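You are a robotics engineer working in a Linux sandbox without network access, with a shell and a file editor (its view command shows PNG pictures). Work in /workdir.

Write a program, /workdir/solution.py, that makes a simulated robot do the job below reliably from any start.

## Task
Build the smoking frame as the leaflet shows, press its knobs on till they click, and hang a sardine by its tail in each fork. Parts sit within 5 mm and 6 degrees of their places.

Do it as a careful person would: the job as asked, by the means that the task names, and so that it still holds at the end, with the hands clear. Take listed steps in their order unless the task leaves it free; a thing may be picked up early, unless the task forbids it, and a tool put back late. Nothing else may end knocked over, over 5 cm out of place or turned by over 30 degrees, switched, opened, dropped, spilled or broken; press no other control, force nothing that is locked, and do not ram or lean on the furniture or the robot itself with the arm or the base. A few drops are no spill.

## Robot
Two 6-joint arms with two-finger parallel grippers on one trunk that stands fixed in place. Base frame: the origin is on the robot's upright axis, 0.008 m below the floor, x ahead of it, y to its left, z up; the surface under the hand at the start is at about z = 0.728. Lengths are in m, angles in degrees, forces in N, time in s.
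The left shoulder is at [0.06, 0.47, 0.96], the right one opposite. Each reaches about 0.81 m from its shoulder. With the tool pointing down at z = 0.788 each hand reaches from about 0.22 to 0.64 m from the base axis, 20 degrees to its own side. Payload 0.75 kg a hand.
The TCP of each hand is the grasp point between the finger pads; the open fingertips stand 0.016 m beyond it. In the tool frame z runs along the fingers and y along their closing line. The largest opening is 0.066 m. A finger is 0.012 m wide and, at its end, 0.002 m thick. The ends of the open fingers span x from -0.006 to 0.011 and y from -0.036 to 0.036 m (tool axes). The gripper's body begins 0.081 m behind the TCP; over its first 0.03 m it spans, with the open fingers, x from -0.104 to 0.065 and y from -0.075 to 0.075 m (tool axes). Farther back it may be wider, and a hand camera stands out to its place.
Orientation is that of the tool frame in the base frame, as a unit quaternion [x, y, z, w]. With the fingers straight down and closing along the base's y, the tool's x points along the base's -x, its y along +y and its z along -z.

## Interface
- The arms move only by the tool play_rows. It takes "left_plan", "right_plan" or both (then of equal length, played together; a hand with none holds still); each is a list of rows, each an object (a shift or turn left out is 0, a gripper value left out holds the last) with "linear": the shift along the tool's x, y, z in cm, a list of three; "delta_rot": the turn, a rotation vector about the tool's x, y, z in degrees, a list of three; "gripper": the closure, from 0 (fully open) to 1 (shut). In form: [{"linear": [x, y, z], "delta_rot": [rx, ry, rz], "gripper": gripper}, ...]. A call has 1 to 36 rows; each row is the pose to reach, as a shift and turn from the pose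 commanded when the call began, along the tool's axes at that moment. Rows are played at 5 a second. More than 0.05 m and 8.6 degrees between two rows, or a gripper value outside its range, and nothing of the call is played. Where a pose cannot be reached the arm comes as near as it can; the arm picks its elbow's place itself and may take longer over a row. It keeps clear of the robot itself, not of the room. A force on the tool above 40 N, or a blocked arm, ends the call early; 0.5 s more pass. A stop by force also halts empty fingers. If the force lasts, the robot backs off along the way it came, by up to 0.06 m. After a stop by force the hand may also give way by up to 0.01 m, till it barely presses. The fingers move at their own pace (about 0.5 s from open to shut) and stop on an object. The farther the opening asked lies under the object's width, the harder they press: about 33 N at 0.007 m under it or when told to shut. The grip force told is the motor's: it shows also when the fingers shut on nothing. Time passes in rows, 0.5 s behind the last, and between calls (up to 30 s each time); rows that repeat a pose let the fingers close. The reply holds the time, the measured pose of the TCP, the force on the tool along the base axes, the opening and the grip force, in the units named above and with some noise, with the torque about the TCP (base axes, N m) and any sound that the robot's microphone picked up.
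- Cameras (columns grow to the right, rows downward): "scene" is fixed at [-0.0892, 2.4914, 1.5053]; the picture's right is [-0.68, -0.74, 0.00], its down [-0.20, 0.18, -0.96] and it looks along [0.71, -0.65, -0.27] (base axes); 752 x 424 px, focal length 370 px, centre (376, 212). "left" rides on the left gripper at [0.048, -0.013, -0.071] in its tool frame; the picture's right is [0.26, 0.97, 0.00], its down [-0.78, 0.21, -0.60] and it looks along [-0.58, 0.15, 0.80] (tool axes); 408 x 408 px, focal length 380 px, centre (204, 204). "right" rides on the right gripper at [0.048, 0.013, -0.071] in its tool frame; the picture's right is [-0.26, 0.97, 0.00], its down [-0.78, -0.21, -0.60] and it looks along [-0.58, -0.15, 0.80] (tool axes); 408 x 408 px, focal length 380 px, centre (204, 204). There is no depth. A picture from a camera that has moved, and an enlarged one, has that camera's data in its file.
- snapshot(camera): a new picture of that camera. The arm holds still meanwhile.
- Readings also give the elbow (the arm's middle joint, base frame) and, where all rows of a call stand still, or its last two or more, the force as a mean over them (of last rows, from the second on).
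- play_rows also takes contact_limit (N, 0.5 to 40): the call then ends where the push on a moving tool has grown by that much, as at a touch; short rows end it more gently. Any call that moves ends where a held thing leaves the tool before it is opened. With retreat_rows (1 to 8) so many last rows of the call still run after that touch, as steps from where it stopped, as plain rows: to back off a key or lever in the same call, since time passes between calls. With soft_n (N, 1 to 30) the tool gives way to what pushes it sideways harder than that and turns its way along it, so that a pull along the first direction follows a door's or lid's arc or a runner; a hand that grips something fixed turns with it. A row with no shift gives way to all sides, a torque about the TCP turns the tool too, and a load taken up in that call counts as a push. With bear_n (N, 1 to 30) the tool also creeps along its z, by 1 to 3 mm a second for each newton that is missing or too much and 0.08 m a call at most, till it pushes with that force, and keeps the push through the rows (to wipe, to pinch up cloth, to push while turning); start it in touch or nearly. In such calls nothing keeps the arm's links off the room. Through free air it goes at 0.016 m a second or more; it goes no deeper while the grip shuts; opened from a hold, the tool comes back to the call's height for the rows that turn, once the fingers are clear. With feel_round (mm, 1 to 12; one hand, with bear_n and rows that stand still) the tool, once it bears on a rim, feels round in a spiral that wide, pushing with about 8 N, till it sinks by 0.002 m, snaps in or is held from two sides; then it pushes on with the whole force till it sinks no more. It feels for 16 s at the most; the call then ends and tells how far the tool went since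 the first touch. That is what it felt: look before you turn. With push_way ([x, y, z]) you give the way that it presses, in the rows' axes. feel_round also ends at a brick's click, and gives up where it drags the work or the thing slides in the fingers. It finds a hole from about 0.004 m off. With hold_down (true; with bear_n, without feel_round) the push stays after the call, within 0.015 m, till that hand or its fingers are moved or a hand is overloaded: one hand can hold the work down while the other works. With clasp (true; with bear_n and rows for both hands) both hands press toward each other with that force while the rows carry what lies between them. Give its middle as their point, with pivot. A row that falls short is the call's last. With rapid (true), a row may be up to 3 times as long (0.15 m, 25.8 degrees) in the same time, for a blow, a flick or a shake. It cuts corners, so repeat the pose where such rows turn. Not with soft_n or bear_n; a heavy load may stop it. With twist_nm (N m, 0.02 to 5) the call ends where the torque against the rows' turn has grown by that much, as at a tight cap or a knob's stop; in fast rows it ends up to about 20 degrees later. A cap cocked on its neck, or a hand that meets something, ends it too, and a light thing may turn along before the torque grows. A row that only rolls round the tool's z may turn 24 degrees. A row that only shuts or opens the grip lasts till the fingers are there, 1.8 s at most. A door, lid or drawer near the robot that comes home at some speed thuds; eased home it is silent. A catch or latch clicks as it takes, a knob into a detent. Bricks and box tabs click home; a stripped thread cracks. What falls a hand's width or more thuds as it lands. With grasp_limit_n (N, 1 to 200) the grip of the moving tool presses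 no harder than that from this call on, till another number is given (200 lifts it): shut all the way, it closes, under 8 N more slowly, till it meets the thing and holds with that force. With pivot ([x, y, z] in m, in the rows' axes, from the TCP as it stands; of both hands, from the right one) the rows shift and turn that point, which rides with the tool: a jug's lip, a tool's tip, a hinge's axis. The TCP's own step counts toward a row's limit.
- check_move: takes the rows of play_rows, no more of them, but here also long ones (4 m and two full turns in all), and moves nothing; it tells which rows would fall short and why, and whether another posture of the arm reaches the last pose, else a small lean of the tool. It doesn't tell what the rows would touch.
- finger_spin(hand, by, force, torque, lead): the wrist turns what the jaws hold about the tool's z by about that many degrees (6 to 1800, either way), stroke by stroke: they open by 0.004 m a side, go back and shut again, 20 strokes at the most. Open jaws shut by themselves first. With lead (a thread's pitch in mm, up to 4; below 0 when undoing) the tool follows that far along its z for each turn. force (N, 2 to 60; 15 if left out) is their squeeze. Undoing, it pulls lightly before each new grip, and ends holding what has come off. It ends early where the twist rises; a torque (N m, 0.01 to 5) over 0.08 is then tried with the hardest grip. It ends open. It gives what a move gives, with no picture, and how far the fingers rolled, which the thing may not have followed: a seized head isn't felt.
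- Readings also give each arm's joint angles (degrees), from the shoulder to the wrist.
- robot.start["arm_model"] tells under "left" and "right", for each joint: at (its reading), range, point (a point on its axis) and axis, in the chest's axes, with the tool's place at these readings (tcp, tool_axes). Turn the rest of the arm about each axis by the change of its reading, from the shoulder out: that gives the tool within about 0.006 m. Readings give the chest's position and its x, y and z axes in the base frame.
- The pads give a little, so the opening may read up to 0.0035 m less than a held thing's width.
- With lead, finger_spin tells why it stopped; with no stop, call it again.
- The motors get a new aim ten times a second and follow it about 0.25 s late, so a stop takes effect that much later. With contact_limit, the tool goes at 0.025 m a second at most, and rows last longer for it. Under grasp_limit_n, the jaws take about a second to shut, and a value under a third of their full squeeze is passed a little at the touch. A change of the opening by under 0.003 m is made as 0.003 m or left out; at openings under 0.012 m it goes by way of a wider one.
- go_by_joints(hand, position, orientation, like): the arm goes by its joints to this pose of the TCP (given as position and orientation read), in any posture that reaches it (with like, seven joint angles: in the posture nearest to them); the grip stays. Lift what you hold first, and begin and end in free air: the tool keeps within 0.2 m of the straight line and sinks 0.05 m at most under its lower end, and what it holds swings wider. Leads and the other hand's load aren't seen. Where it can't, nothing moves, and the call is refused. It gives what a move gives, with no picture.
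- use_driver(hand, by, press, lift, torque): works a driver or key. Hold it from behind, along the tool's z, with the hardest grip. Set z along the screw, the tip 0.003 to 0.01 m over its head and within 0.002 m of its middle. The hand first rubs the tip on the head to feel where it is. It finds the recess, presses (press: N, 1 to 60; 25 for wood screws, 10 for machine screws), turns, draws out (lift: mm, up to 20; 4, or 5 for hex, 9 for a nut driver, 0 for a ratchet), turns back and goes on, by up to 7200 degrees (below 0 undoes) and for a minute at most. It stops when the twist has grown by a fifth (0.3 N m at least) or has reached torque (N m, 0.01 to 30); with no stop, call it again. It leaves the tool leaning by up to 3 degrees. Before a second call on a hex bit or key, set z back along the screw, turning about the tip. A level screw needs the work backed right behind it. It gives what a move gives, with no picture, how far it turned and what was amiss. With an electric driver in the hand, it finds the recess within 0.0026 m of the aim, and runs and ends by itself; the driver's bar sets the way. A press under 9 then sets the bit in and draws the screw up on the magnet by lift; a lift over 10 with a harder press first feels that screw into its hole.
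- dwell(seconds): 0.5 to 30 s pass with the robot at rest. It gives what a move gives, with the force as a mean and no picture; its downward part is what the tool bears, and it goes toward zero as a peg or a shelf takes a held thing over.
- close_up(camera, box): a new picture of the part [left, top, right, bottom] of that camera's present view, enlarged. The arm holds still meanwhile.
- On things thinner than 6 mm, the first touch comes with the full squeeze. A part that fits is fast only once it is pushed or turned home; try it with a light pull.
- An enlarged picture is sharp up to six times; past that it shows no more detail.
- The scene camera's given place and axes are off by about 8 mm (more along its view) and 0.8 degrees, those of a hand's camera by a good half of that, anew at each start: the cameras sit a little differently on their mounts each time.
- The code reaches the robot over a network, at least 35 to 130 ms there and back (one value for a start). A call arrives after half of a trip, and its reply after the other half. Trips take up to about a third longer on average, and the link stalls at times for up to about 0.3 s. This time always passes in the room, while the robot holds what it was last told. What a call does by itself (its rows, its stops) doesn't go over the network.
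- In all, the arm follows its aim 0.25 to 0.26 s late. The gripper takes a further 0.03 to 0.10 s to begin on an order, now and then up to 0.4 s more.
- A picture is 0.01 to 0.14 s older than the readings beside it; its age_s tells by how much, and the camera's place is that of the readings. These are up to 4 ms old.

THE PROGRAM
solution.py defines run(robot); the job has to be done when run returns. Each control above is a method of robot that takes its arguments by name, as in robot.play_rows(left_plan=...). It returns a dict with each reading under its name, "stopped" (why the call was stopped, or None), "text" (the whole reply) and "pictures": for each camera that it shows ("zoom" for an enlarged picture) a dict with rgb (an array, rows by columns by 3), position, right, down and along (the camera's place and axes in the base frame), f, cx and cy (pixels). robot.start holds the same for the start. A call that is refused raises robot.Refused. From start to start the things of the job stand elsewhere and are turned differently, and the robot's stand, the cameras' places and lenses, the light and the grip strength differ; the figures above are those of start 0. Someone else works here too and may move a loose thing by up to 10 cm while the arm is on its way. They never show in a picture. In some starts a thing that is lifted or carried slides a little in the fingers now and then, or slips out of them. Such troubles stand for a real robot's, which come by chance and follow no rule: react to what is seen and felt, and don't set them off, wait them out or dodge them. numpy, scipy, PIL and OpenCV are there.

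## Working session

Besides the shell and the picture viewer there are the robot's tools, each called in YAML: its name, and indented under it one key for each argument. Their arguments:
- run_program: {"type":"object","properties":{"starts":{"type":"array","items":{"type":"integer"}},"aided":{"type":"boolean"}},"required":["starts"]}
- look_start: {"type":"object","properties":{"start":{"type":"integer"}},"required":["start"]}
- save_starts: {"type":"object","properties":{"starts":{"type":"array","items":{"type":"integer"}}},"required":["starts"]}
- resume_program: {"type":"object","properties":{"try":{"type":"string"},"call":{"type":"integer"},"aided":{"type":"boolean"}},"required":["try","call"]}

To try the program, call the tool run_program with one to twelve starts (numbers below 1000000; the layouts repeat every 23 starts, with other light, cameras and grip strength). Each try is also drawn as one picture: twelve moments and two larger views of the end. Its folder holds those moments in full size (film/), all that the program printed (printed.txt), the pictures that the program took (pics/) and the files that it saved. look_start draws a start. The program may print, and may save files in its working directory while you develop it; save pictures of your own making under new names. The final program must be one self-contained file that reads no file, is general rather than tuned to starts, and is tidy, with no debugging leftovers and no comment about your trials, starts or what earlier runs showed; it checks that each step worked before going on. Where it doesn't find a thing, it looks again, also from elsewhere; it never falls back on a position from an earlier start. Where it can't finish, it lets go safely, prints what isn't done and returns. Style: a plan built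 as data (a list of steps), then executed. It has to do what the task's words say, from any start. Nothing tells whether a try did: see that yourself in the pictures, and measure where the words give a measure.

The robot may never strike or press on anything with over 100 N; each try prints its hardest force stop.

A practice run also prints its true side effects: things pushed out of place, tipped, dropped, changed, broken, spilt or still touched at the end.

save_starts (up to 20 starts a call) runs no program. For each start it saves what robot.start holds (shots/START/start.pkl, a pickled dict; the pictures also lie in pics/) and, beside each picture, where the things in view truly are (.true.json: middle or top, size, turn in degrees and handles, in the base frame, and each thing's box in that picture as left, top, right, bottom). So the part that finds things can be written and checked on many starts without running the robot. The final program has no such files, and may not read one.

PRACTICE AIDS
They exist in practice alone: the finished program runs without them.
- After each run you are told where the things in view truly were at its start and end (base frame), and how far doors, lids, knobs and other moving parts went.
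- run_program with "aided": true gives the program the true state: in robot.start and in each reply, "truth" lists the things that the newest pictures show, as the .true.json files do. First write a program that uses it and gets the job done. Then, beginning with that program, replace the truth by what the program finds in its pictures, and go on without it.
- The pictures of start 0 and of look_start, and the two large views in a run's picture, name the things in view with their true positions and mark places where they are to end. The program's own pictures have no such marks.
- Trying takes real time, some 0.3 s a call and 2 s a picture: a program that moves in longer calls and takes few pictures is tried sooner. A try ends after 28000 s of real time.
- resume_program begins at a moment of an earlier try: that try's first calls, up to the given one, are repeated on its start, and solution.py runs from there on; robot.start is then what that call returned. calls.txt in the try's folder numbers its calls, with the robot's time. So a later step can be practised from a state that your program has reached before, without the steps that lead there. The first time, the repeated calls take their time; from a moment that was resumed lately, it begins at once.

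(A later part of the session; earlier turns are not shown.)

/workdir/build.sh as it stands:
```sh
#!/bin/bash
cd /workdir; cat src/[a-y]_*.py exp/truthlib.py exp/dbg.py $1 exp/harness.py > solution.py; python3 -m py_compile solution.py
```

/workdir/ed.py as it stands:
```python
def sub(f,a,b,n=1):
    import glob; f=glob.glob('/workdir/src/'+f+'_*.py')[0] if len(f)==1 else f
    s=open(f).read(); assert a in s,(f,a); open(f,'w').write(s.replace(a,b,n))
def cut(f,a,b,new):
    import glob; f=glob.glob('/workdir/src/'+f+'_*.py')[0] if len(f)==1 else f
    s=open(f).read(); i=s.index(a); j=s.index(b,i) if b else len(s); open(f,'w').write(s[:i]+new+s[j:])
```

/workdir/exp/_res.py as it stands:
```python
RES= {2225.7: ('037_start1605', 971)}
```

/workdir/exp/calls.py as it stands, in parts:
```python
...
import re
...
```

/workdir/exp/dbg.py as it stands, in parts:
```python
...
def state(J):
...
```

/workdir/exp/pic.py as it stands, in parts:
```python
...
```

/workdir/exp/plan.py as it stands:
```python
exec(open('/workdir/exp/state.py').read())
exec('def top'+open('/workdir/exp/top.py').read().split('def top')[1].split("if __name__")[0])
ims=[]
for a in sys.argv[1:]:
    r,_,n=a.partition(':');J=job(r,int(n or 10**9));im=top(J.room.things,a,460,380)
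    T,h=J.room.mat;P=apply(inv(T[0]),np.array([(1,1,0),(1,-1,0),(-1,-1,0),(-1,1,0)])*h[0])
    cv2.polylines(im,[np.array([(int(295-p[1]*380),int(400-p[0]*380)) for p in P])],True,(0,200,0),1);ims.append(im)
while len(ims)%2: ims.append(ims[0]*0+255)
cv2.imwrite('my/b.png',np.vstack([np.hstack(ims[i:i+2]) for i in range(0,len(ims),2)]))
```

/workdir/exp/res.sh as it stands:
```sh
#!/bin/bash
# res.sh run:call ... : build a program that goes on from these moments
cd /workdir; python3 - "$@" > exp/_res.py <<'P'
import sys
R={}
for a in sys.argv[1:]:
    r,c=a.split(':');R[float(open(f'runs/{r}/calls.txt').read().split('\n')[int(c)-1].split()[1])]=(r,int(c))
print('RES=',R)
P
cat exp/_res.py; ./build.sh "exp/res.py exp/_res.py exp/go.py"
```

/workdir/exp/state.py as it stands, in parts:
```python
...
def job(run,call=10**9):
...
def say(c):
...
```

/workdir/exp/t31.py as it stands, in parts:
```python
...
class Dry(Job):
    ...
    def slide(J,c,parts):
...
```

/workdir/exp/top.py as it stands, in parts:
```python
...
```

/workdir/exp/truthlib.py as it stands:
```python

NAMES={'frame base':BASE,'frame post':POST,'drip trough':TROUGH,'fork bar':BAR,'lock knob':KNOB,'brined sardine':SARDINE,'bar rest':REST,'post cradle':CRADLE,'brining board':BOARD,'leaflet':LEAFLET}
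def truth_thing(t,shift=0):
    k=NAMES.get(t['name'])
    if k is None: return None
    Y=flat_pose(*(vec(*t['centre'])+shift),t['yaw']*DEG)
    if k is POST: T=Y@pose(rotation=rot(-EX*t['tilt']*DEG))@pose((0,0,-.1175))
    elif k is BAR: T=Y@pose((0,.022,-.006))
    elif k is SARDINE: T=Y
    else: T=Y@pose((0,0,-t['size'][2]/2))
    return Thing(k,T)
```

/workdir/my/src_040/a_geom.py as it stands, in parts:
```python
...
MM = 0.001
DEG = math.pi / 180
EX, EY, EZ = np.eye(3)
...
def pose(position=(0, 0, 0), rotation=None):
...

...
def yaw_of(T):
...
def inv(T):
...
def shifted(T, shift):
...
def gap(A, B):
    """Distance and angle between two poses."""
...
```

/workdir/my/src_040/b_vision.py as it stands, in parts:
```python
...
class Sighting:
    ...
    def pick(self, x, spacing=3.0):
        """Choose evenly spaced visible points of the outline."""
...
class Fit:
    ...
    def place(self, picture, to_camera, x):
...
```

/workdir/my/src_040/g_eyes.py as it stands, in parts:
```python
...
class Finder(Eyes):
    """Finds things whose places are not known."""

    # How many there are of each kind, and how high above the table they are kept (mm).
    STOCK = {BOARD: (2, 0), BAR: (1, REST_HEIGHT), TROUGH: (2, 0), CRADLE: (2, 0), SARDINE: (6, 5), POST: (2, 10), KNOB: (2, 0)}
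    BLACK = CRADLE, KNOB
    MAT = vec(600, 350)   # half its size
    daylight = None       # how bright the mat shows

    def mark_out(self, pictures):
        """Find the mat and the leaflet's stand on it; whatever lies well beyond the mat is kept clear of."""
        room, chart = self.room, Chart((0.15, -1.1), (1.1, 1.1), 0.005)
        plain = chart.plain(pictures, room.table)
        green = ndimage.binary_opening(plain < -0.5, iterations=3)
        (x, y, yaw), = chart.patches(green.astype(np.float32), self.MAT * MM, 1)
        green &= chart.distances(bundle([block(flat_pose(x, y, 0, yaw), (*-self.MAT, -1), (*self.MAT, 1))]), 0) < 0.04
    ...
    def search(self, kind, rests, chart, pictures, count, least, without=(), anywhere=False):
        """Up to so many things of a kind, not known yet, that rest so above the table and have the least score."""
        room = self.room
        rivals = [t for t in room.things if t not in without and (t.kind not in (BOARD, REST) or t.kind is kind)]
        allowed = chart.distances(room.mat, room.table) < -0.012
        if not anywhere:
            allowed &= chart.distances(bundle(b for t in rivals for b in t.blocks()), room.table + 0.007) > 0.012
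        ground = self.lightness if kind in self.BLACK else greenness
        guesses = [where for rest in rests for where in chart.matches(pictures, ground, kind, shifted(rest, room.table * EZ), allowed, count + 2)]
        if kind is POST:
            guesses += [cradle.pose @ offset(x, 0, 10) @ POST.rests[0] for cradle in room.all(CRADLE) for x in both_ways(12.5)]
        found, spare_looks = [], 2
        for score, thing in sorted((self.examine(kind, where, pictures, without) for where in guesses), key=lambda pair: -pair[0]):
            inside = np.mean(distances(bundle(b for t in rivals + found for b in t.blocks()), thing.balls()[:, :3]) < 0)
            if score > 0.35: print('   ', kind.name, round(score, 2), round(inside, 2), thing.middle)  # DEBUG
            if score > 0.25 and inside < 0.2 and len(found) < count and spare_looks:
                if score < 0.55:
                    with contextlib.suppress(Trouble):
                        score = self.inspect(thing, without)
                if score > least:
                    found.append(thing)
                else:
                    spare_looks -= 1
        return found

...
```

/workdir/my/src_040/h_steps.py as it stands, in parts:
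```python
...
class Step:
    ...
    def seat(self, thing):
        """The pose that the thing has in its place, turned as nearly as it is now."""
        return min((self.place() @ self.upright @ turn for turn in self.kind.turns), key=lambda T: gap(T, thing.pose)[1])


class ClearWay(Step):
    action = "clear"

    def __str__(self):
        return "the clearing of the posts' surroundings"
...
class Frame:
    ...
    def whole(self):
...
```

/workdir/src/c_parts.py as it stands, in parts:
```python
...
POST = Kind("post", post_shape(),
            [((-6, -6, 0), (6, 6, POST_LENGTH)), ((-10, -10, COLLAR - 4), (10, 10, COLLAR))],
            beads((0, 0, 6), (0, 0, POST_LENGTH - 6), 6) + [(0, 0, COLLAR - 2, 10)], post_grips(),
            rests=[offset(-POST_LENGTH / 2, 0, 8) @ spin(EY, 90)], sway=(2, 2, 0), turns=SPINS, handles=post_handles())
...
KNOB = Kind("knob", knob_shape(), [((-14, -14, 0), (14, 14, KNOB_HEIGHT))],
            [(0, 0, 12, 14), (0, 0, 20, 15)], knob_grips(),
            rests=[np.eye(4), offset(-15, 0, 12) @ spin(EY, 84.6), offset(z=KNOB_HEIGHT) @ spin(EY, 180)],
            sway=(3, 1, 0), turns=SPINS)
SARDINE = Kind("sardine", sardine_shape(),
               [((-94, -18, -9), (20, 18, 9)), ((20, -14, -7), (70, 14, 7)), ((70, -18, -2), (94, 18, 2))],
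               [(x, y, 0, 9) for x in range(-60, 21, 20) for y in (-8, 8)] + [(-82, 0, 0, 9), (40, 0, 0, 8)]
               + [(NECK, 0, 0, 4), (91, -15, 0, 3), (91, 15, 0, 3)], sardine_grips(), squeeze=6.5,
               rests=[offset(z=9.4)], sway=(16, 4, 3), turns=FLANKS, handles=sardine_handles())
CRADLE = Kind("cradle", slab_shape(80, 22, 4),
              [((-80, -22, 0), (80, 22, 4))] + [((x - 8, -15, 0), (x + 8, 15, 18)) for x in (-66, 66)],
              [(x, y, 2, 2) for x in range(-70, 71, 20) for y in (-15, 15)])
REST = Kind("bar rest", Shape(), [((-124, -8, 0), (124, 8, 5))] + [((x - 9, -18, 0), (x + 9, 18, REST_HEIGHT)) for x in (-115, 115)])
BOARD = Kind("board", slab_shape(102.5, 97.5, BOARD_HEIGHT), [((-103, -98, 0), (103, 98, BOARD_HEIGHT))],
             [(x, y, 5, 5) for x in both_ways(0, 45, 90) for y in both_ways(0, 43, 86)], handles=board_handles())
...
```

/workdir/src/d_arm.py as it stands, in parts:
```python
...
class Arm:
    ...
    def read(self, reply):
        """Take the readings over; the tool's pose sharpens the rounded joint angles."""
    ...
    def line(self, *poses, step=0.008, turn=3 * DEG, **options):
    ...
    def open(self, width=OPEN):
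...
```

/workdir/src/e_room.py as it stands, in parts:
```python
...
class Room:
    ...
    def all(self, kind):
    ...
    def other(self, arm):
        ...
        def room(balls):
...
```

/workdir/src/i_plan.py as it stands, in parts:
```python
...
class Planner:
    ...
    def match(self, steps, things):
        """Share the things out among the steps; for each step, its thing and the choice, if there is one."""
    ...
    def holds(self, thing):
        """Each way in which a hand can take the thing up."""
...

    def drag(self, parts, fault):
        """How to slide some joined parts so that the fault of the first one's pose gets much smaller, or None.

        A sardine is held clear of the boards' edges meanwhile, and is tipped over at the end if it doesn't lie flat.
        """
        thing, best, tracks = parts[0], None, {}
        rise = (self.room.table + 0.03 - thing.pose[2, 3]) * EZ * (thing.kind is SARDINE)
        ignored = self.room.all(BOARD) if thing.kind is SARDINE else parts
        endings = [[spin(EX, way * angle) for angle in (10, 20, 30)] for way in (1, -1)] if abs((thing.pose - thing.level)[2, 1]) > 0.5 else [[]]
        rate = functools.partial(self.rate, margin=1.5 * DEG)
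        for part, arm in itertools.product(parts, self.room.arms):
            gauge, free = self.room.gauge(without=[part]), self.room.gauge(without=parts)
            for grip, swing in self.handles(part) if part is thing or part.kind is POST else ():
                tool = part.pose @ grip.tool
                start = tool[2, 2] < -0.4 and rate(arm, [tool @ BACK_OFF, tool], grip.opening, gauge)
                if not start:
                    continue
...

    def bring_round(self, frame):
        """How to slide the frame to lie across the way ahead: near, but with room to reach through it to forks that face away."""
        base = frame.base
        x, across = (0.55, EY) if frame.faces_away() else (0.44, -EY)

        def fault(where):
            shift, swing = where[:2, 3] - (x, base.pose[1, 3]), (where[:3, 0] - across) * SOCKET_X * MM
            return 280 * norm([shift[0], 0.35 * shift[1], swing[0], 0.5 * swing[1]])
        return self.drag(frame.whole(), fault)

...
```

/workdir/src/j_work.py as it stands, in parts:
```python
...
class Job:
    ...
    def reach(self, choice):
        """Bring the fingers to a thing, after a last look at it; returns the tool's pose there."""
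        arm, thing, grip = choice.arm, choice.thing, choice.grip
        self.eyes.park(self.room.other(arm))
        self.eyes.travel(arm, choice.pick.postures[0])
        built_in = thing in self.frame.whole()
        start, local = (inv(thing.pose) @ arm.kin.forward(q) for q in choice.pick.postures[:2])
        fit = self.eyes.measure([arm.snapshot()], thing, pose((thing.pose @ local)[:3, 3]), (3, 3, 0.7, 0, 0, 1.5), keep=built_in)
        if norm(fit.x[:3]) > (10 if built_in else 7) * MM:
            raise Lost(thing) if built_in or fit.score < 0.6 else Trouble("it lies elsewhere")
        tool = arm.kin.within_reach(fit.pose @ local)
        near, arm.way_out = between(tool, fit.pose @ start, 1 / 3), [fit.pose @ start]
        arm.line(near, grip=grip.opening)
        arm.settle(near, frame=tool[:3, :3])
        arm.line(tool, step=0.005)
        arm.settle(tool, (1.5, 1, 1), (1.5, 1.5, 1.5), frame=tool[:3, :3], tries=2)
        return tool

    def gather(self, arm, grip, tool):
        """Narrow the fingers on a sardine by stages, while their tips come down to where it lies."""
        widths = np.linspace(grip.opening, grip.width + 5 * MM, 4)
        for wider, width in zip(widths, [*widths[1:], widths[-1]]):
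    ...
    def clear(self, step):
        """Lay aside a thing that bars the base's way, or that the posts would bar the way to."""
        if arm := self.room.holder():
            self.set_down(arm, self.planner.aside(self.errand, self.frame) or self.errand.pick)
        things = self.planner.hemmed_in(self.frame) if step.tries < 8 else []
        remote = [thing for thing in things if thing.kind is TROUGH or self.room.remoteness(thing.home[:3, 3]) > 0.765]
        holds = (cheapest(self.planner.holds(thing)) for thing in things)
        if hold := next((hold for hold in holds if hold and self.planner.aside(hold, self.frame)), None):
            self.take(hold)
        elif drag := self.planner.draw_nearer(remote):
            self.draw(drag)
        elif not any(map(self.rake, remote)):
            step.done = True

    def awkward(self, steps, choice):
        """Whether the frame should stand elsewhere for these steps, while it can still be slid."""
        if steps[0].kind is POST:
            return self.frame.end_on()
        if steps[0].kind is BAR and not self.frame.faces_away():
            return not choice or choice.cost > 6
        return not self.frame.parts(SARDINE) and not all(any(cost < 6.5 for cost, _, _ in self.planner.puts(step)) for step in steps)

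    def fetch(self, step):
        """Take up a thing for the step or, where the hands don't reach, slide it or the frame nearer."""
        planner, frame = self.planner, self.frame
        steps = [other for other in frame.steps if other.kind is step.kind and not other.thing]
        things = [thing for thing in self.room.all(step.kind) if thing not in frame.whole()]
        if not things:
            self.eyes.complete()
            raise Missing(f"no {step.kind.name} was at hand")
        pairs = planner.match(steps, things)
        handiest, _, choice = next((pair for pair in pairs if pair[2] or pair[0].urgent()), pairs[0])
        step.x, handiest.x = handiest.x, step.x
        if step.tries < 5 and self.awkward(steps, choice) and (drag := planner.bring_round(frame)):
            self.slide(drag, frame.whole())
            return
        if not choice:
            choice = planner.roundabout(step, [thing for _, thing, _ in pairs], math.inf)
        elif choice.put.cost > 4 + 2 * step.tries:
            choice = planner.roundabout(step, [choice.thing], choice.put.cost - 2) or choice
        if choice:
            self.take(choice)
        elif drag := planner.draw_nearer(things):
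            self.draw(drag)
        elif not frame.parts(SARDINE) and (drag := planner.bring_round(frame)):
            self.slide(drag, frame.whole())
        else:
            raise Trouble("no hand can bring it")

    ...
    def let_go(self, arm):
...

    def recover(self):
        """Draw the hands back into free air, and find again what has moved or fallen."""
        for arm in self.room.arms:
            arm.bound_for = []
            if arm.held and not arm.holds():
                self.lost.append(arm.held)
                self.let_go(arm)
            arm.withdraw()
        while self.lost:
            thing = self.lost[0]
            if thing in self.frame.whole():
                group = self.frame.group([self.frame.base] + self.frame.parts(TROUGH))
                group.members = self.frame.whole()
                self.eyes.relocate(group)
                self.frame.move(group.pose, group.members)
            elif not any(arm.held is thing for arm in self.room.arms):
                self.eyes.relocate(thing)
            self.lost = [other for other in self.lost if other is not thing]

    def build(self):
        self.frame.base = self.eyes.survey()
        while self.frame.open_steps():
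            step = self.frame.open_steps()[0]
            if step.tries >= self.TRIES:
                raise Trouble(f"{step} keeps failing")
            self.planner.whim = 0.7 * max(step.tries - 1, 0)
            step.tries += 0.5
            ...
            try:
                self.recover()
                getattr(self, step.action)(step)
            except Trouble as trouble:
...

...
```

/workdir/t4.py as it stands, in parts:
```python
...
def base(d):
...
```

```bash
cd /workdir; python3 - <<'E'
from ed import *
sub('j','''frame=tool[:3, :3], tries=2)
        return tool
''','''frame=tool[:3, :3], tries=2)
        if (held_up := (arm.tool - tool)[2, 3]) > 2.8 * MM:
            tool = shifted(tool, (held_up + 0.5 * MM) * EZ)
            arm.line(tool, free=False)
        return tool
''')
E
grep -n "call 718" -A32 runs/044_start26/out.txt | cut -c1-170; python3 exp/calls.py 044_start26 745 757 2>&1 | cut -c1-230 | tail -14; python3 exp/pic.py 044_start26 749 763 765 2>&1 | tail -3
```

```text
244:the post at -190 mm along the frame try 0.5 call 718
245-    fit 721 post [-3.6  6.  -2.2  0.   0.  -0.1] 0.79
246-the post at -190 mm along the frame: it lies elsewhere
247-the post at -190 mm along the frame try 1.5 call 721
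248-    fit 723 post [ 0.1 -0.7 -1.6  0.   0.   0. ] 0.79
249-    settle 0 0.89
250-    settle 0 0.32
251-    shut 11.2
252-  put -190.0 left (np.float64(0.1), array([ -7.,  44., 114.,   3., -67.,  -1.])) call 727
253-    fit 740 anchor [ 0.6  1.6 -2.7  0.  -0.  -0.1] 0.82
254-    fit 740 post [-3.1 -0.3 10.  -0.  -1.  -0.1] 0.8
255-  hover off 8.7 0.6
256-    fit 749 anchor [ 0.2  0.7 -0.8  0.  -0.   0. ] 0.87
257-    fit 749 post [ 0.3 -0.1 -0.   0.  -0.1  0.1] 0.86
258-  hover off 2.8 0.4
259-    settle 2 0.7
260-the post at -190 mm along the frame: stopped in row 7 (left hand): the held thing left the tool; the commanded pose is now the measured one
261-the post at -190 mm along the frame try 2.5 call 753
262-  sweep 3 765
263-  sweep 9 785
264-    post 0.55 1.0 [0.381  0.7194 0.7453]
265-     inspected 0.24 [0.5484 0.4389 0.7378] [ 0.9 -3.3  0.5] [-89.4657   0.0017]
266-     inspected 0.21 [0.5481 0.4416 0.7364] [ 1.2 -0.  -4.5] [-88.5341   0.0044]
267-  sweep 21 836
268-    post 0.85 1.0 [0.3793 0.7209 0.7453]
269-    post 0.41 0.0 [0.6489 0.0172 0.7339]
270-     inspected 0.31 [0.6483 0.0157 0.7338] [-0.6 -1.5 -2. ] [-89.9419   0.0058]
271-    post 0.4 0.57 [ 0.4573 -0.0191  0.7448]
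272-    post 0.38 0.14 [0.3517 0.034  0.7447]
273-     inspected 0.4 [0.3594 0.0338 0.7452] [ 8.  -0.2  0.8] [-89.6945   0.1968]
274-    post 0.37 0.24 [0.6483 0.0194 0.7371]
275-the post at -190 mm along the frame: the post is nowhere to be seen
276-the post at -190 mm along the frame try 7.666666666666667 call 845
745 go_b r 0 2098.8 [0.4272, 0.1792, 1.0139] [59.9, 46.5, 55.8, 70.0, 2.5, 77.2] [-0.3, -0.5, -0.8] 0.0661 [60.0, 45.0, 55.0, 66.0, 2.0, 82.0] 
746 go_b r 0 2099.8 [0.5096, 0.1218, 1.0315] [49.2, 46.0, 52.7, 66.8, 14.7, 99.5] [4.3, 4.3, -3.0] 0.0661 [50.0, 43.0, 53.0, 67.0, 15.0, 100.0] 
747 play r 15 2103.4 [0.6636, -0.1792, 1.1145] [12.0, 41.1, 45.5, 70.6, 57.9, 163.7] [5.3, 1.9, -1.4] 0.0661  
748 close_up right
749 close_up right
750 play l 8 2107.4 [0.6123, 0.5348, 0.8887] [-5.6, 37.5, 117.6, 3.3, -64.7, -0.7] [-2.9, -0.1, 1.4] 0.0112  
751 play l 3 2108.6 [0.6121, 0.5353, 0.8906] [-5.6, 37.5, 117.6, 3.5, -65.4, -1.4] [-0.7, 0.1, -0.4] 0.0112  
752 play l 3 2109.8 [0.612, 0.5354, 0.8895] [-5.6, 37.5, 117.6, 3.5, -65.1, -1.2] [-0.4, 0.1, -1.7] 0.0112  
753 play l 8 2112.1 [0.6133, 0.5361, 0.8834] [-5.7, 38.8, 116.9, 3.5, -66.0, -0.5] [0.5, -0.7, -0.3] 0.0  ['stopped in row 7 (left hand): the held thing left the tool; the commanded pose is now the measured one']
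754 play l 4 2113.7 [0.6133, 0.5361, 0.8833] [-5.7, 38.8, 116.9, 3.4, -66.0, -0.5] [-0.8, -0.3, -1.2] 0.026  
755 play l 12 2116.7 [0.5573, 0.5283, 0.8962] [-5.3, 33.8, 129.8, 3.6, -75.9, 0.1] [2.0, 1.5, -3.5] 0.026  
756 play r 32 2123.8 [0.2643, -0.5286, 1.1962] [-13.2, -34.9, 96.5, -3.0, 97.6, 3.7] [1.5, 0.2, 2.0] 0.0661  
757 play l 19 2128.4 [0.5712, 0.6137, 0.9635] [-13.7, 11.9, 117.5, 22.2, -14.5, 65.7] [1.5, -1.7, -3.5] 0.0661  
```

View /workdir/my/a.png

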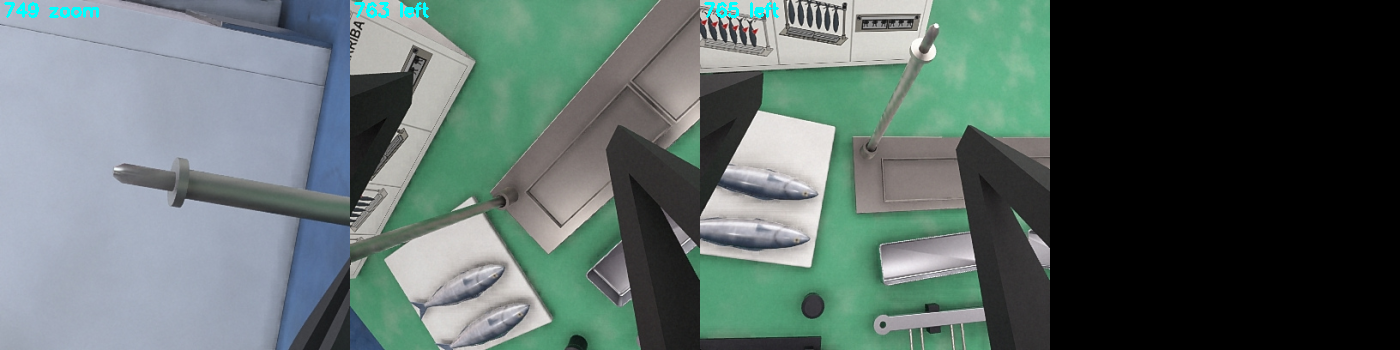

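```bash
cd /workdir; cat exp/t70.py; grep -H "left the tool\|it has fallen\|sits askew\|not in the .* hand" runs/0[234]*/out.txt | grep -v "44_start88" | sed 's/runs.//; s/.out.txt//; s/ mm along the frame//; s/; the commanded.*//' | cut -c1-150
```

```text
import pickle,sys,glob,numpy as np
for f in sorted(glob.glob('/workdir/runs/0[234]*/out.txt')):
    t=open(f).read()
    if 'left the tool' not in t: continue
    d=f[:-8]
    try: log=pickle.load(open(d+'/log.pkl','rb'))
    except Exception as e: print(d,'nolog');continue
    for e in log:
        r=e.get('reply')
        if r and r.get('stopped') and 'left the tool' in r['stopped']:
            side='left' if 'left hand' in r['stopped'] else 'right'
            st=[l for l in t.split('\n') if ' try ' in l and int(l.split()[-1])<=e['n']]
            print(d[14:],e['n'],r['time_s'],side,r[side+'_position'],st[-1][:22] if st else '', 'GAVE UP' if 'Giving up' in t else '')
022_start13:the trough at -86: stopped in row 6 (left hand): the held thing left the tool
023_start13:the fork bar at +0: the fork bar is not in the left hand
023_start19:the fork bar at +0: stopped in row 15 (left hand): the held thing left the tool
023_start19:the fork bar at +0: the fork bar is not in the left hand
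023_start19:the fork bar at +0: the fork bar is not in the left hand
023_start37:the fork bar at +0: the fork bar is not in the left hand
023_start37:the fork bar at +0: stopped in row 7 (left hand): the held thing left the tool
024_start5:the fork bar at +0: the fork bar is not in the left hand
027_start10:the trough at +86: stopped in row 10 (right hand): the held thing left the tool
029_start10:the fork bar at +0: stopped in row 11 (right hand): the held thing left the tool
029_start10:the fork bar at +0: stopped in row 7 (right hand): the held thing left the tool
030_start5:the fork bar at +0: the fork bar is not in the left hand
034_start12:the trough at -86: stopped in row 11 (left hand): the held thing left the tool
034_start14:the fork bar at +0: stopped in row 6 (left hand): the held thing left the tool
034_start19:the trough at +86: stopped in row 13 (right hand): the held thing left the tool
035_start45:the trough at -86: it sits askew
035_start59:the knob at -190: stopped in row 11 (right hand): the held thing left the tool
036_start25:the trough at -86: the trough is not in the right hand
040_start2003:the fork bar at +0: stopped in row 9 (right hand): the held thing left the tool
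044_start26:the post at -190: stopped in row 7 (left hand): the held thing left the tool
044_start57:the trough at +86: stopped in row 21 (right hand): the held thing left the tool
```

```bash
cd /workdir; python3 - <<'E'
from ed import *
sub('h','''key=lambda T: gap(T, thing.pose)[1])

''','''key=lambda T: gap(T, thing.pose)[1])

    def beside(self, thing):
        """Whether this is a thing of its kind that is nearly in its place."""
        return thing.kind is self.kind and gap(self.seat(thing), thing.pose)[0] < 0.06

''')
sub('j','''        pairs = planner.match(steps, things)
''','''        things = [thing for thing in things if step.beside(thing)] or things
        pairs = planner.match(steps, things)
''')
sub('j','''    def recover(self):
        """Draw the hands back into free air, and find again what has moved or fallen."""
        for arm in self.room.arms:
            arm.bound_for = []
            if arm.held and not arm.holds():
                self.lost.append(arm.held)
                self.let_go(arm)
''','''    def recover(self, step):
        """Draw the hands back into free air, and find again what has moved or fallen, unless it may have fallen into its place."""
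        for arm in self.room.arms:
            arm.bound_for = []
            if (thing := arm.held) and not arm.holds():
                self.let_go(arm)
                if step.beside(thing):
                    step.thing, step.watcher = thing, self.room.other(arm)
                else:
                    self.lost.append(thing)
''')
sub('j','self.recover()','self.recover(step)')
E
grep -n "recover" exp/*.py | head; cat > exp/t86.py <<'E'
exec(open('/workdir/exp/state.py').read())
for n in (456,495):
    J=job('044_start57',n);P=J.planner;R=J.room
    for k in range(2):
        c=P.bring_round(J.frame);print(n,J.frame.base.pose[:2,3],say(c))
        if c:
            T=c.thing.pose@c.grip.tool;B=T@c.pick.way[-1]@inv(T)@J.frame.base.pose;print('   ',B[:2,3],yaw_of(B)/DEG)
        R.things=[t for t in R.things if t.kind is not KNOB]
E
python3 exp/t86.py 2>&1 | tail; python3 exp/plan.py 044_start57:456 044_start26:400 044_start26:465 044_start26:679 | tail -3
```

```text
456 [0.608 0.033] left post cost 41.8 at [-6.  2. 57.] skew -20 lean/roll [-60.  -0.] q [ 13.  49.  87. -72. -32.  49.] n 10
    [0.57  0.001] -75.34009155900901
456 [0.608 0.033] right post cost 40.0 at [-6. -2. 57.] skew 20 lean/roll [-60.   0.] q [ 20.  54.  78. -73. -28.  55.] n 14
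    [0.55  0.031] -110.85914317498269
495 [0.588 0.031] None
495 [0.588 0.031] right post cost 32.4 at [-6. -2. 57.] skew 20 lean/roll [-59.   1.] q [ 19.  56.  74. -85. -33.  63.] n 14
    [0.53  0.037] -104.98176641420359
```

View /workdir/my/b.png

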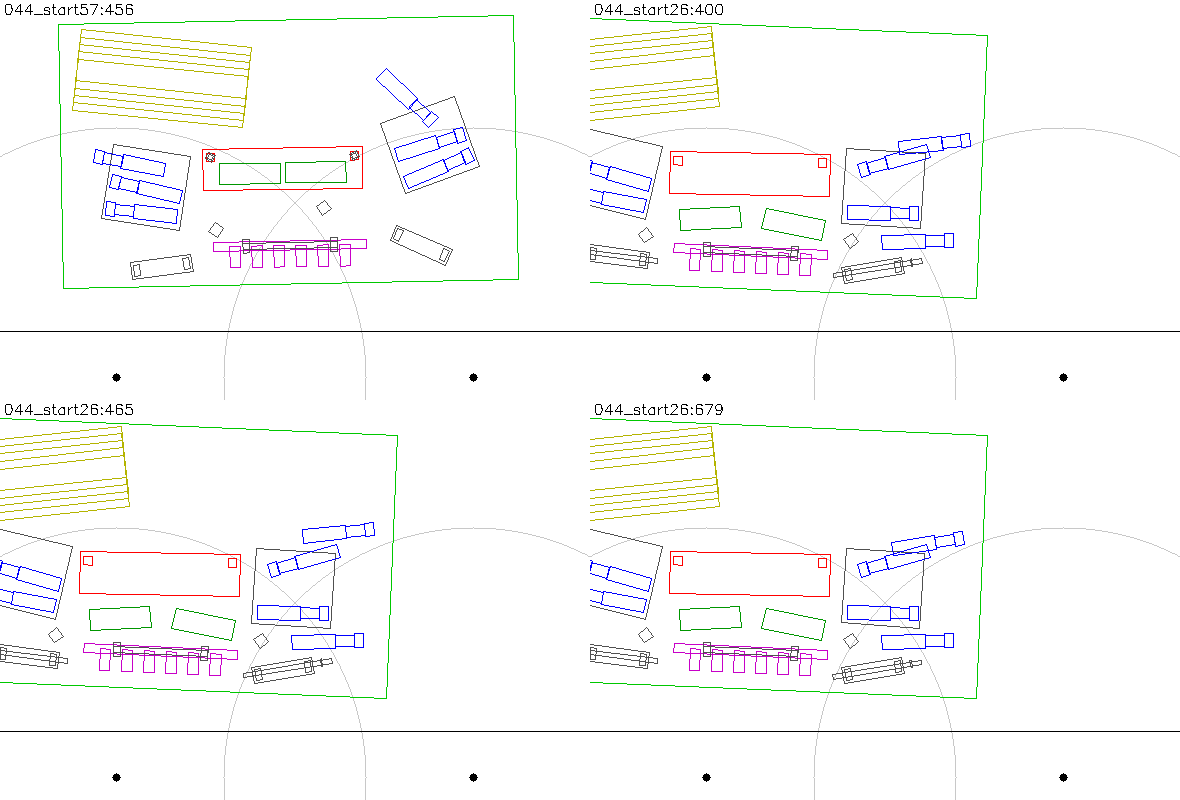

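```bash
cd /workdir; grep -n "call 456" -A22 runs/044_start57/out.txt | cut -c1-150 | tail -22; grep -n "call 429" -A22 runs/044_start26/out.txt | cut -c1-150;  grep -n "call 465" -A16 runs/044_start26/out.txt | cut -c1-150
```

```text
160-    fit 463 post [ 1.3 -1.4 -0.   0.  -0.  -0. ] 0.79
161-    settle 2 0.82
162-    settle 0 0.74
163-    shut 11.2
164-   haul [ 0.1  0.1 -0.1] [ 0.03  0.05  0.43  0.48  0.   -0.05] [-0.1 -0.3  0.6] 0.0112
165-   haul [-6.1 -4.3 -0.4] [ 0.74 -2.24  3.57  0.37  0.14 -0.06] [13.  -4.  -4.8] 0.0112
166-   haul [-4.8 -8.8 -0.8] [ 1.68 -2.07  3.86  0.14  0.06 -0.05] [13.1 -1.3 -3.9] 0.0112
167-   haul [ -6.2 -12.5  -1. ] [ 3.15 -1.73  4.17  0.3   0.01 -0.07] [12.8  2.8 -2.7] 0.0112
168-   haul [ -7.9 -15.5  -0.8] [ 4.5  -1.12  3.79 -0.51 -0.14 -0.01] [12.5  7.4 -1.7] 0.0112
169-   haul [ -6.9 -16.2  -0.4] [ 4.5  -0.1   2.18 -0.75 -0.23  0.02] [11.7 13.  -0.2] 0.0112
170-  slid [0.5994 0.0294 0.7225] -79.68748340784586
171-the fork bar at +0 mm along the frame try 1.0 call 478
172-  sweep 6 494
173-    base 0.74 0.0 [0.5974 0.0319 0.7349]
174-the fork bar at +0 mm along the frame: no hand can bring it
175-the fork bar at +0 mm along the frame try 2.0 call 494
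176-the fork bar at +0 mm along the frame: no hand can bring it
177-the fork bar at +0 mm along the frame try 3.0 call 494
178-the fork bar at +0 mm along the frame: no hand can bring it
179-the fork bar at +0 mm along the frame try 4.0 call 494
180-the fork bar at +0 mm along the frame: no hand can bring it
181-the fork bar at +0 mm along the frame try 5.0 call 494
131:  slide right sardine 16.8 [39. -7. 15.] [-49.4123 -10.0135] [  20.   67.   51. -123.  -27.   95.] call 429
132-    fit 436 sardine [-3.  -1.6 -1.2 -0.  -0.   0.2] 0.74
133-    settle 1 1.0
134-    settle 0 0.95
135-    shut 0.0
136-  slid [ 0.6818 -0.1252  0.7351] -71.73526611669188
137-the clearing of the posts' surroundings try 4.5 call 446
138-  sweep 5 461
139-    sardine 0.87 0.0 [ 0.7032 -0.1145  0.7352]
140-    sardine 0.87 1.0 [ 0.703  -0.1144  0.7356]
141-    sardine 0.82 0.93 [ 0.6285 -0.0231  0.7466]
142-    sardine 0.81 0.93 [ 0.6284 -0.023   0.7466]
143-    sardine 0.75 1.0 [0.4912 0.006  0.7467]
144-    sardine 0.44 0.73 [ 0.6281 -0.0393  0.7468]
145-     inspected 0.82 [ 0.7022 -0.1138  0.7356] [-1.   0.6  0.4] [-1.2873  0.5727]
146-  slide right sardine 24.3 [41. -7. 20.] [-46.0141 -16.4311] [  22.   67.   51. -126.  -19.   95.] call 465
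147-    fit 471 sardine [-5.9 -3.1 -0.9 -0.  -0.  -0.2] 0.76
148-    settle 7 1.2
149-    settle 1 0.93
150-    shut 0.0
151-  slid [ 0.6964 -0.1167  0.7346] -83.80862666526205
152-the clearing of the posts' surroundings try 5.0 call 488
153-  sweep 5 503
146:  slide right sardine 24.3 [41. -7. 20.] [-46.0141 -16.4311] [  22.   67.   51. -126.  -19.   95.] call 465
147-    fit 471 sardine [-5.9 -3.1 -0.9 -0.  -0.  -0.2] 0.76
148-    settle 7 1.2
149-    settle 1 0.93
150-    shut 0.0
151-  slid [ 0.6964 -0.1167  0.7346] -83.80862666526205
152-the clearing of the posts' surroundings try 5.0 call 488
153-  sweep 5 503
154-    sardine 0.86 0.0 [ 0.7065 -0.1125  0.7354]
155-    sardine 0.86 1.0 [ 0.7063 -0.1125  0.7358]
156-    sardine 0.83 0.93 [ 0.6292 -0.0228  0.7466]
157-    sardine 0.83 0.93 [ 0.6292 -0.0228  0.7466]
158-    sardine 0.54 0.67 [ 0.7048 -0.0925  0.7357]
159-    sardine 0.52 0.67 [ 0.7037 -0.0918  0.7384]
160-  slide RAKE right sardine 5.0 [array([ 0.697, -0.107,  0.912]), array([ 0.697, -0.107,  0.852]), array([ 0.65 , -0.124,  0.852]), array([ 0.65 , 
161-    fit 506 post [-4.8  0.  -2.5  0.   0.   0.1] 0.78
162-    settle 0 0.59
```

```bash
cd /workdir; python3 - <<'E'
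from ed import *
sub('i','def drag(self, parts, fault):','def drag(self, parts, fault, pushed=()):')
sub('i','''if thing.kind is SARDINE else parts
''','''if thing.kind is SARDINE else [*parts, *pushed]
''')
sub('i','def bring_round(self, frame):','def bring_round(self, frame, pushed=()):')
sub('i','return self.drag(frame.whole(), fault)','return self.drag(frame.whole(), fault, pushed)')
sub('i','''        A sardine is held clear of the boards' edges meanwhile, and is tipped over at the end if it doesn't lie flat.
''','''        The pushed things may lie in the way. A sardine is held clear of the boards' edges meanwhile,
        and is tipped over at the end if it doesn't lie flat.
''')
sub('j','''        things = [thing for thing in self.room.all(step.kind) if thing not in frame.whole()]
''','''        things = self.loose(step.kind)
''')
sub('j','''(drag := planner.bring_round(frame)):
            self.slide(drag, frame.whole())
        else:''','''(drag := planner.bring_round(frame, self.loose(KNOB))):
            self.lost += self.loose(KNOB)
            self.slide(drag, frame.whole())
        else:''')
sub('j','''    def awkward(self''','''    def loose(self, kind):
        return [thing for thing in self.room.all(kind) if thing not in self.frame.whole()]

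    def awkward(self''')
sub('j','if step.tries < 8 else []','if step.tries < 11 else []')
E
grep -h "slide .* post\|slide .* base" -A22 runs/044_start113/out.txt runs/043_start57/out.txt runs/040_start2306/out.txt | grep "slid\|haul" | cut -c1-130 | head -70; python3 exp/calls.py 044_start57 470 477 2>&1 | cut -c1-200 | tail -8
```

```text
  slide left post 5.0 [-7.  0. 57.] [-60.   0.] [ 32.  45. 100. -14. -26.   9.] call 216
   haul [-0.1  0.2  0. ] [ 0.06  0.04  0.32  0.41 -0.07 -0.04] [-2.6  1.1  2. ] 0.0113
   haul [-7.9 -4.2 -0.2] [ 1.01 -1.94  3.33  0.81 -0.04 -0.12] [11.5 -4.7 -6.4] 0.0113
   haul [-7.2 -8.7 -0.7] [ 2.14 -2.2   3.62  0.36  0.06 -0.09] [11.3 -2.  -4.7] 0.0113
   haul [ -8.1 -12.3  -0.7] [ 3.63 -1.59  2.96 -0.15  0.09 -0.05] [12.6  2.9 -0.5] 0.0113
   haul [ -9.1 -13.5   0.1] [ 4.5  -1.2   2.3  -1.16  0.1   0.03] [10.7  9.3 -0.8] 0.0113
   haul [5.6 6.3 0.4] [ 3.54 -1.39  1.92 -1.11  0.18 -0.  ] [7.7 8.3 0.2] 0.0113
   haul [6.1 6.3 0.1] [ 2.56 -0.98  1.47 -1.11  0.14 -0.01] [ 7.8  4.2 -0.3] 0.0113
  slid [ 0.5315 -0.086   0.7161] 87.95024059884152
  slide right post 45.9 [-6. -2. 57.] [-60.  -0.] [ 20.  54.  78. -73. -27.  55.] call 342
   haul [-0.2 -0.1  0.1] [ 0.   -0.22  0.35  0.07  0.    0.01] [-3.1 -2.8  2.2] 0.0112
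   haul [-7.   6.9 -0. ] [ 0.99 -2.17  3.39  0.53  0.07 -0.07] [13.3  4.2 -5.5] 0.0112
   haul [-8.2 13.6 -0.5] [ 2.42 -2.01  3.41  0.11 -0.04 -0.01] [13.6  1.2 -4.3] 0.0112
   haul [-12.5  20.1  -1. ] [ 4.5  -1.58  3.64 -0.37 -0.25  0.02] [13.9 -5.1 -3.4] 0.0112
  slid [0.6165 0.0354 0.7224] -95.14102390053837
  slide left post 40.4 [-6.  2. 57.] [-60.   0.] [ 13.  50.  86. -74. -34.  49.] call 374
   haul [-0.2 -0.1  0. ] [ 0.04 -0.11  0.41  0.27  0.01 -0.04] [-0.6 -0.4 -1.3] 0.0112
   haul [-4.5 -1.1 -0.2] [ 0.3  -2.14  3.41  0.2   0.05 -0.07] [13.  -4.7 -4.9] 0.0112
   haul [-2.  -2.7 -1. ] [ 0.65 -2.04  3.97  0.39  0.04 -0.11] [13.3 -4.1 -3.5] 0.0112
   haul [-2.2 -3.7 -1.2] [ 1.09 -1.58  4.18  0.47  0.01 -0.14] [12.8 -2.5 -4.5] 0.0112
   haul [-2.9 -4.2 -1.3] [ 1.6  -1.46  4.4   0.22  0.03 -0.12] [12.9 -0.3 -3.3] 0.0112
   haul [-2.2 -4.  -1.4] [ 2.14 -0.85  4.59  0.51  0.   -0.15] [12.4  1.  -0.4] 0.0112
   haul [-2.6 -3.8 -0.8] [ 2.59 -0.71  4.9   0.36 -0.02 -0.14] [12.5  2.8  0. ] 0.0112
   haul [-1.2 -2.5  0.2] [ 2.81 -0.65  4.84  0.11 -0.08 -0.12] [13.2  3.2 -0.3] 0.0112
   haul [-0.1 -2.2  0.1] [ 2.83 -0.19  3.84 -0.69 -0.1  -0.05] [10.3  5.   0.2] 0.0112
  slid [0.5724 0.0342 0.7229] -78.8171719597282
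  slide right post 30.8 [-6. -2. 57.] [-60.  -0.] [ 17.  51.  87. -70. -33.  46.] call 286
   haul [-0.1  0.1 -0. ] [ 0.01 -0.02 -0.03 -0.07 -0.    0.01] [-0.7 -0.4 -0.9] 0.0112
   haul [-5.5  1.5 -0.4] [ 0.35 -1.92  3.41  0.14 -0.03 -0.06] [11.7  5.5 -4.9] 0.0112
   haul [-4.2  3.8 -1. ] [ 0.95 -2.59  4.96  0.38  0.01 -0.09] [11.9  3.1 -5.9] 0.0112
   haul [-3.4  5.5 -1.6] [ 1.51 -1.95  4.33 -0.4   0.01 -0.05] [12.3  2.3 -3.7] 0.0112
   haul [-4.   6.3 -1.7] [ 2.32 -1.39  4.27 -0.47  0.03 -0.05] [13.5  0.9 -1.1] 0.0112
   haul [-4.8  6.6 -1.8] [ 3.27 -0.87  4.96 -0.05 -0.03 -0.1 ] [13.4 -3.4  0.1] 0.0112
   haul [-4.5  6.3 -1.3] [ 4.   -0.57  4.96 -0.63 -0.02 -0.06] [14.4 -6.1 -0.3] 0.0112
   haul [-2.5  4.9 -0.6] [ 4.5  -0.19  4.49 -0.67 -0.01 -0.06] [13.6 -8.   0.4] 0.0112
   haul [-2.2  3.1 -0.6] [ 4.5   0.37  4.48 -0.36 -0.16 -0.1 ] [13.5 -9.6 -0.6] 0.0112
   haul [-1.1  1.4 -0.6] [ 4.5   0.35  4.16 -0.52 -0.07 -0.09] [13.7 -9.   0.1] 0.0112
   haul [ 0.7 -1.  -0.7] [ 4.38  0.35  3.75 -0.53  0.07 -0.11] [12.6 -8.1  0. ] 0.0112
   haul [ 0.9 -3.1 -0.6] [ 4.02  0.2   4.15 -0.5   0.12 -0.09] [13.2 -8.5 -0.8] 0.0112
   haul [ 3.6 -5.5 -0.5] [ 3.09  0.41  3.96 -0.77  0.15 -0.04] [11.7 -5.4 -0.1] 0.0112
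   haul [ 2.4 -6.9 -0.7] [ 2.29  0.1   4.95 -0.55  0.14 -0.06] [12.6 -1.1 -0.4] 0.0112
   haul [ 4.7 -7.1 -0.5] [ 1.25  0.04  4.66 -0.41  0.27 -0.05] [11.9  1.5  0.2] 0.0112
  slid [0.5069 0.0094 0.712 ] -107.1516417112713
470 play l 6 1160.5 [0.634, 0.234, 0.792] [13.5, 49.1, 88.8, -65.3, -31.7, 44.5] [13.0, -4.0, -4.8] 0.0112  
471 play l 6 1162.3 [0.6232, 0.2351, 0.7922] [14.5, 47.1, 92.8, -59.1, -30.2, 39.6] [13.1, -1.3, -3.9] 0.0112  
472 play l 6 1164.0 [0.615, 0.2354, 0.7923] [15.3, 45.8, 95.7, -53.4, -29.7, 35.3] [12.8, 2.8, -2.7] 0.0112  
473 play l 6 1165.8 [0.6072, 0.2352, 0.7921] [16.6, 44.6, 98.6, -45.5, -29.0, 29.6] [12.5, 7.4, -1.7] 0.0112  
474 play l 6 1167.6 [0.5968, 0.2324, 0.7915] [17.9, 43.4, 101.4, -39.4, -28.8, 25.1] [11.7, 13.0, -0.2] 0.0112  
475 play l 6 1168.5 [0.596, 0.2323, 0.7914] [18.0, 43.3, 101.6, -39.1, -28.7, 24.8] [-0.1, 0.0, -0.1] 0.0112  ['stops so far: 1', 'stopped in row 2 (left hand): the arm was blocked; the commanded pose
476 play l 9 1170.9 [0.5961, 0.2322, 0.7917] [17.9, 43.3, 101.5, -39.9, -28.7, 25.5] [-1.3, 0.3, -2.6] 0.0112  ['stops so far: 1']
477 play l 4 1172.5 [0.5976, 0.2326, 0.794] [17.9, 43.3, 101.5, -38.8, -29.1, 25.1] [1.0, -0.5, -3.6] 0.0283  ['stops so far: 1']
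```

```bash
cd /workdir; python3 - <<'E'
from ed import *
sub('g','''(t.kind not in (BOARD, REST) or t.kind is kind)]''','''(t.kind is kind or t.kind not in (BOARD, REST, self.BEARS.get(kind)))]''')
sub('g','''    BLACK = CRADLE, KNOB
''','''    BLACK = CRADLE, KNOB
    BEARS = {BOARD: SARDINE, CRADLE: POST}
''')
E
cat exp/res.py exp/go.py; exp/res.sh 044_start26:753 044_start57:494
```

```text
import pickle as _pk
def resumed(robot,run,call):
    log=_pk.load(open(f'/workdir/runs/{run}/log.pkl','rb'))
    now=robot.start;robot.start=_pk.load(open(f'/workdir/shots/{run.split("start")[1]}/start.pkl','rb'))
    robot.log[0]['reply']=robot._strip(robot.start)
    J=Job(robot);R=J.room;KN={k.name:k for k in NAMES.values()}
    S=[e['kw'] for e in log if e['name']=='note' and 'state' in e['kw'] and e['n']<=call][-1]
    R.things=[Thing(KN[n],T) for n,T,g in S['state']];R.mat,R.unknown,R.table=S['mat'],S['unknown'],S['table']
    for t,(n,T,g) in zip(R.things,S['state']): t.grip=g and Grip(*g)
    for s,k in zip(J.frame.steps,S['steps']):
        if k is not None: s.thing=R.things[k];s.watcher=min(R.arms,key=lambda a:norm(a.kin.shoulder-s.thing.middle))
    for s in J.frame.steps:
        if s.kind and not s.thing: break
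        s.done=True
    J.frame.base=R.all(BASE)[0]
    for s in J.frame.steps:
        if s.thing:
            x=apply(inv(J.frame.base.pose),s.thing.middle)[0]/MM;o=min([o for o in J.frame.steps if o.kind is s.kind],key=lambda o:abs(o.x-x));s.x,o.x=o.x,s.x
    for a in R.arms:
        d=dict(S['arms'][a.side]);a.learn(d.pop('errors'));h=d.pop('held');a.__dict__.update(d);a.held=None if h is None else R.things[h];a.read(now)
    J.eyes.daylight=S.get('daylight') or np.median(np.concatenate([p.rgb.max(2)[greenness(p.smooth) > 0.99] for p in [a.lens for a in R.arms]]))
    J.eyes.survey=lambda:J.frame.base
    return J
def truly(robot,near,word='sardine'):
    r=next(e['reply'] for e in robot.log[::-1] if e['reply'] and e['reply'].get('truth') and e['reply'].get('pictures'));t=r['truth']; t=t if isinstance(t,list) else [x for v in t.values() for x in v]
    x=min([x for x in t if word in x['name']],key=lambda x:norm(x['centre']-near),default=None)
    return x and (x['centre'],x['yaw'],x.get('tilt'))
_run0=run
def run(robot):
    global Job
    r,c=next(v for k,v in RES.items() if abs(k-robot.start['time_s'])<12)
    J=resumed(robot,r,c);K=Job;Job=lambda robot:J
    _run0(robot)
RES= {2112.1: ('044_start26', 753), 1207.5: ('044_start57', 494)}
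```

resume_program:
  try: "044_start26"
  call: 753
  aided: true

```text
start 26: the program ran to its end; ended at 2149 s after 16 calls; force stops 0; side effects: none; picture: runs/045_start26/film.png
truly, at the start (base frame, m): frame base middle [0.595, 0.345, 0.747], turned -92.0 degrees; frame post middle [0.386, 0.708, 0.746], turned -8.0 degrees; drip trough middle [0.479, 0.452, 0.74], turned -88.0 degrees; frame post middle [0.339, 0.012, 0.746], turned -171.0 degrees; drip trough middle [0.46, 0.232, 0.74], turned 78.0 degrees; fork bar middle [0.37, 0.348, 0.748], turned -93.0 degrees; brined sardine middle [0.537, 0.716, 0.747], turned 79.0 degrees; brined sardine middle [0.601, 0.7, 0.747], turned 74.0 degrees; brined sardine middle [0.665, 0.684, 0.747], turned 77.0 degrees; brined sardine middle [0.486, -0.002, 0.747], turned -92.0 degrees; brined sardine middle [0.624, -0.034, 0.747], turned 104.0 degrees; brined sardine middle [0.766, 0.012, 0.737], turned -75.0 degrees; lock knob middle [0.438, 0.623, 0.744], turned -92.0 degrees; lock knob middle [0.416, 0.082, 0.744], turned 147.0 degrees; post cradle middle [0.336, 0.024, 0.737], turned -81.0 degrees; bar rest middle [0.39, 0.347, 0.735], turned -93.0 degrees
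truly, at the end (base frame, m): frame base middle [0.595, 0.345, 0.747], turned -92.0 degrees; frame post middle [0.387, 0.709, 0.746], turned -8.0 degrees; drip trough middle [0.479, 0.452, 0.74], turned -88.0 degrees; frame post middle [0.646, 0.534, 0.875], turned 104.0 degrees; drip trough middle [0.46, 0.232, 0.74], turned 78.0 degrees; fork bar middle [0.37, 0.348, 0.748], turned -93.0 degrees; brined sardine middle [0.537, 0.716, 0.747], turned 79.0 degrees; brined sardine middle [0.601, 0.7, 0.747], turned 74.0 degrees; brined sardine middle [0.411, -0.096, 0.737], turned -89.0 degrees; brined sardine middle [0.486, -0.002, 0.747], turned -92.0 degrees; brined sardine middle [0.631, -0.148, 0.737], turned -137.0 degrees; lock knob middle [0.438, 0.623, 0.744], turned -92.0 degrees; lock knob middle [0.416, 0.082, 0.744], turned 147.0 degrees; brining board middle [0.601, 0.698, 0.733], turned -104.0 degrees; leaflet middle [0.854, 0.656, 0.861], turned -86.0 degrees; post cradle middle [0.384, 0.696, 0.737], turned -98.0 degrees
```

resume_program:
  try: "044_start57"
  call: 494
  aided: true

```text
start 57: the program ran to its end; ended at 2589 s after 619 calls; force stops 0; side effects: none; picture: runs/046_start57/film.png
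truly, at the start (base frame, m): frame base middle [0.608, 0.034, 0.744], turned -89.0 degrees; frame post middle [0.35, 0.364, 0.744], turned 8.0 degrees; drip trough middle [0.486, 0.097, 0.738], turned -87.0 degrees; frame post middle [0.404, -0.344, 0.744], turned 156.0 degrees; drip trough middle [0.774, -0.041, 0.738], turned 84.0 degrees; fork bar middle [0.385, 0.013, 0.745], turned -89.0 degrees; brined sardine middle [0.494, 0.405, 0.745], turned 84.0 degrees; brined sardine middle [0.559, 0.394, 0.745], turned 79.0 degrees; brined sardine middle [0.624, 0.436, 0.745], turned 78.0 degrees; brined sardine middle [0.61, -0.379, 0.745], turned -67.0 degrees; brined sardine middle [0.672, -0.356, 0.745], turned -72.0 degrees; brined sardine middle [0.794, -0.295, 0.738], turned -133.0 degrees; lock knob middle [0.447, 0.208, 0.741], turned 90.0 degrees; lock knob middle [0.506, -0.076, 0.741], turned -128.0 degrees; post cradle middle [0.408, -0.333, 0.735], turned -114.0 degrees; bar rest middle [0.405, 0.014, 0.733], turned -89.0 degrees
truly, at the end (base frame, m): frame base middle [0.521, 0.039, 0.744], turned -103.0 degrees; frame post middle [0.594, 0.217, 0.851], turned 153.0 degrees; drip trough middle [0.532, 0.123, 0.746], turned -103.0 degrees; frame post middle [0.509, -0.153, 0.851], turned 3.0 degrees; drip trough middle [0.494, -0.043, 0.746], turned -103.0 degrees; fork bar middle [0.528, 0.037, 0.949], turned -103.0 degrees; brined sardine middle [0.557, 0.12, 0.88], turned 84.0 degrees; brined sardine middle [0.544, 0.063, 0.88], turned -20.0 degrees; brined sardine middle [0.571, 0.176, 0.88], turned -76.0 degrees; brined sardine middle [0.506, -0.106, 0.88], turned -159.0 degrees; brined sardine middle [0.519, -0.05, 0.88], turned -152.0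 degrees; brined sardine middle [0.529, 0.008, 0.88], turned -112.0 degrees; lock knob middle [0.592, 0.218, 0.968], turned 160.0 degrees; lock knob middle [0.507, -0.153, 0.968], turned -106.0 degrees
```

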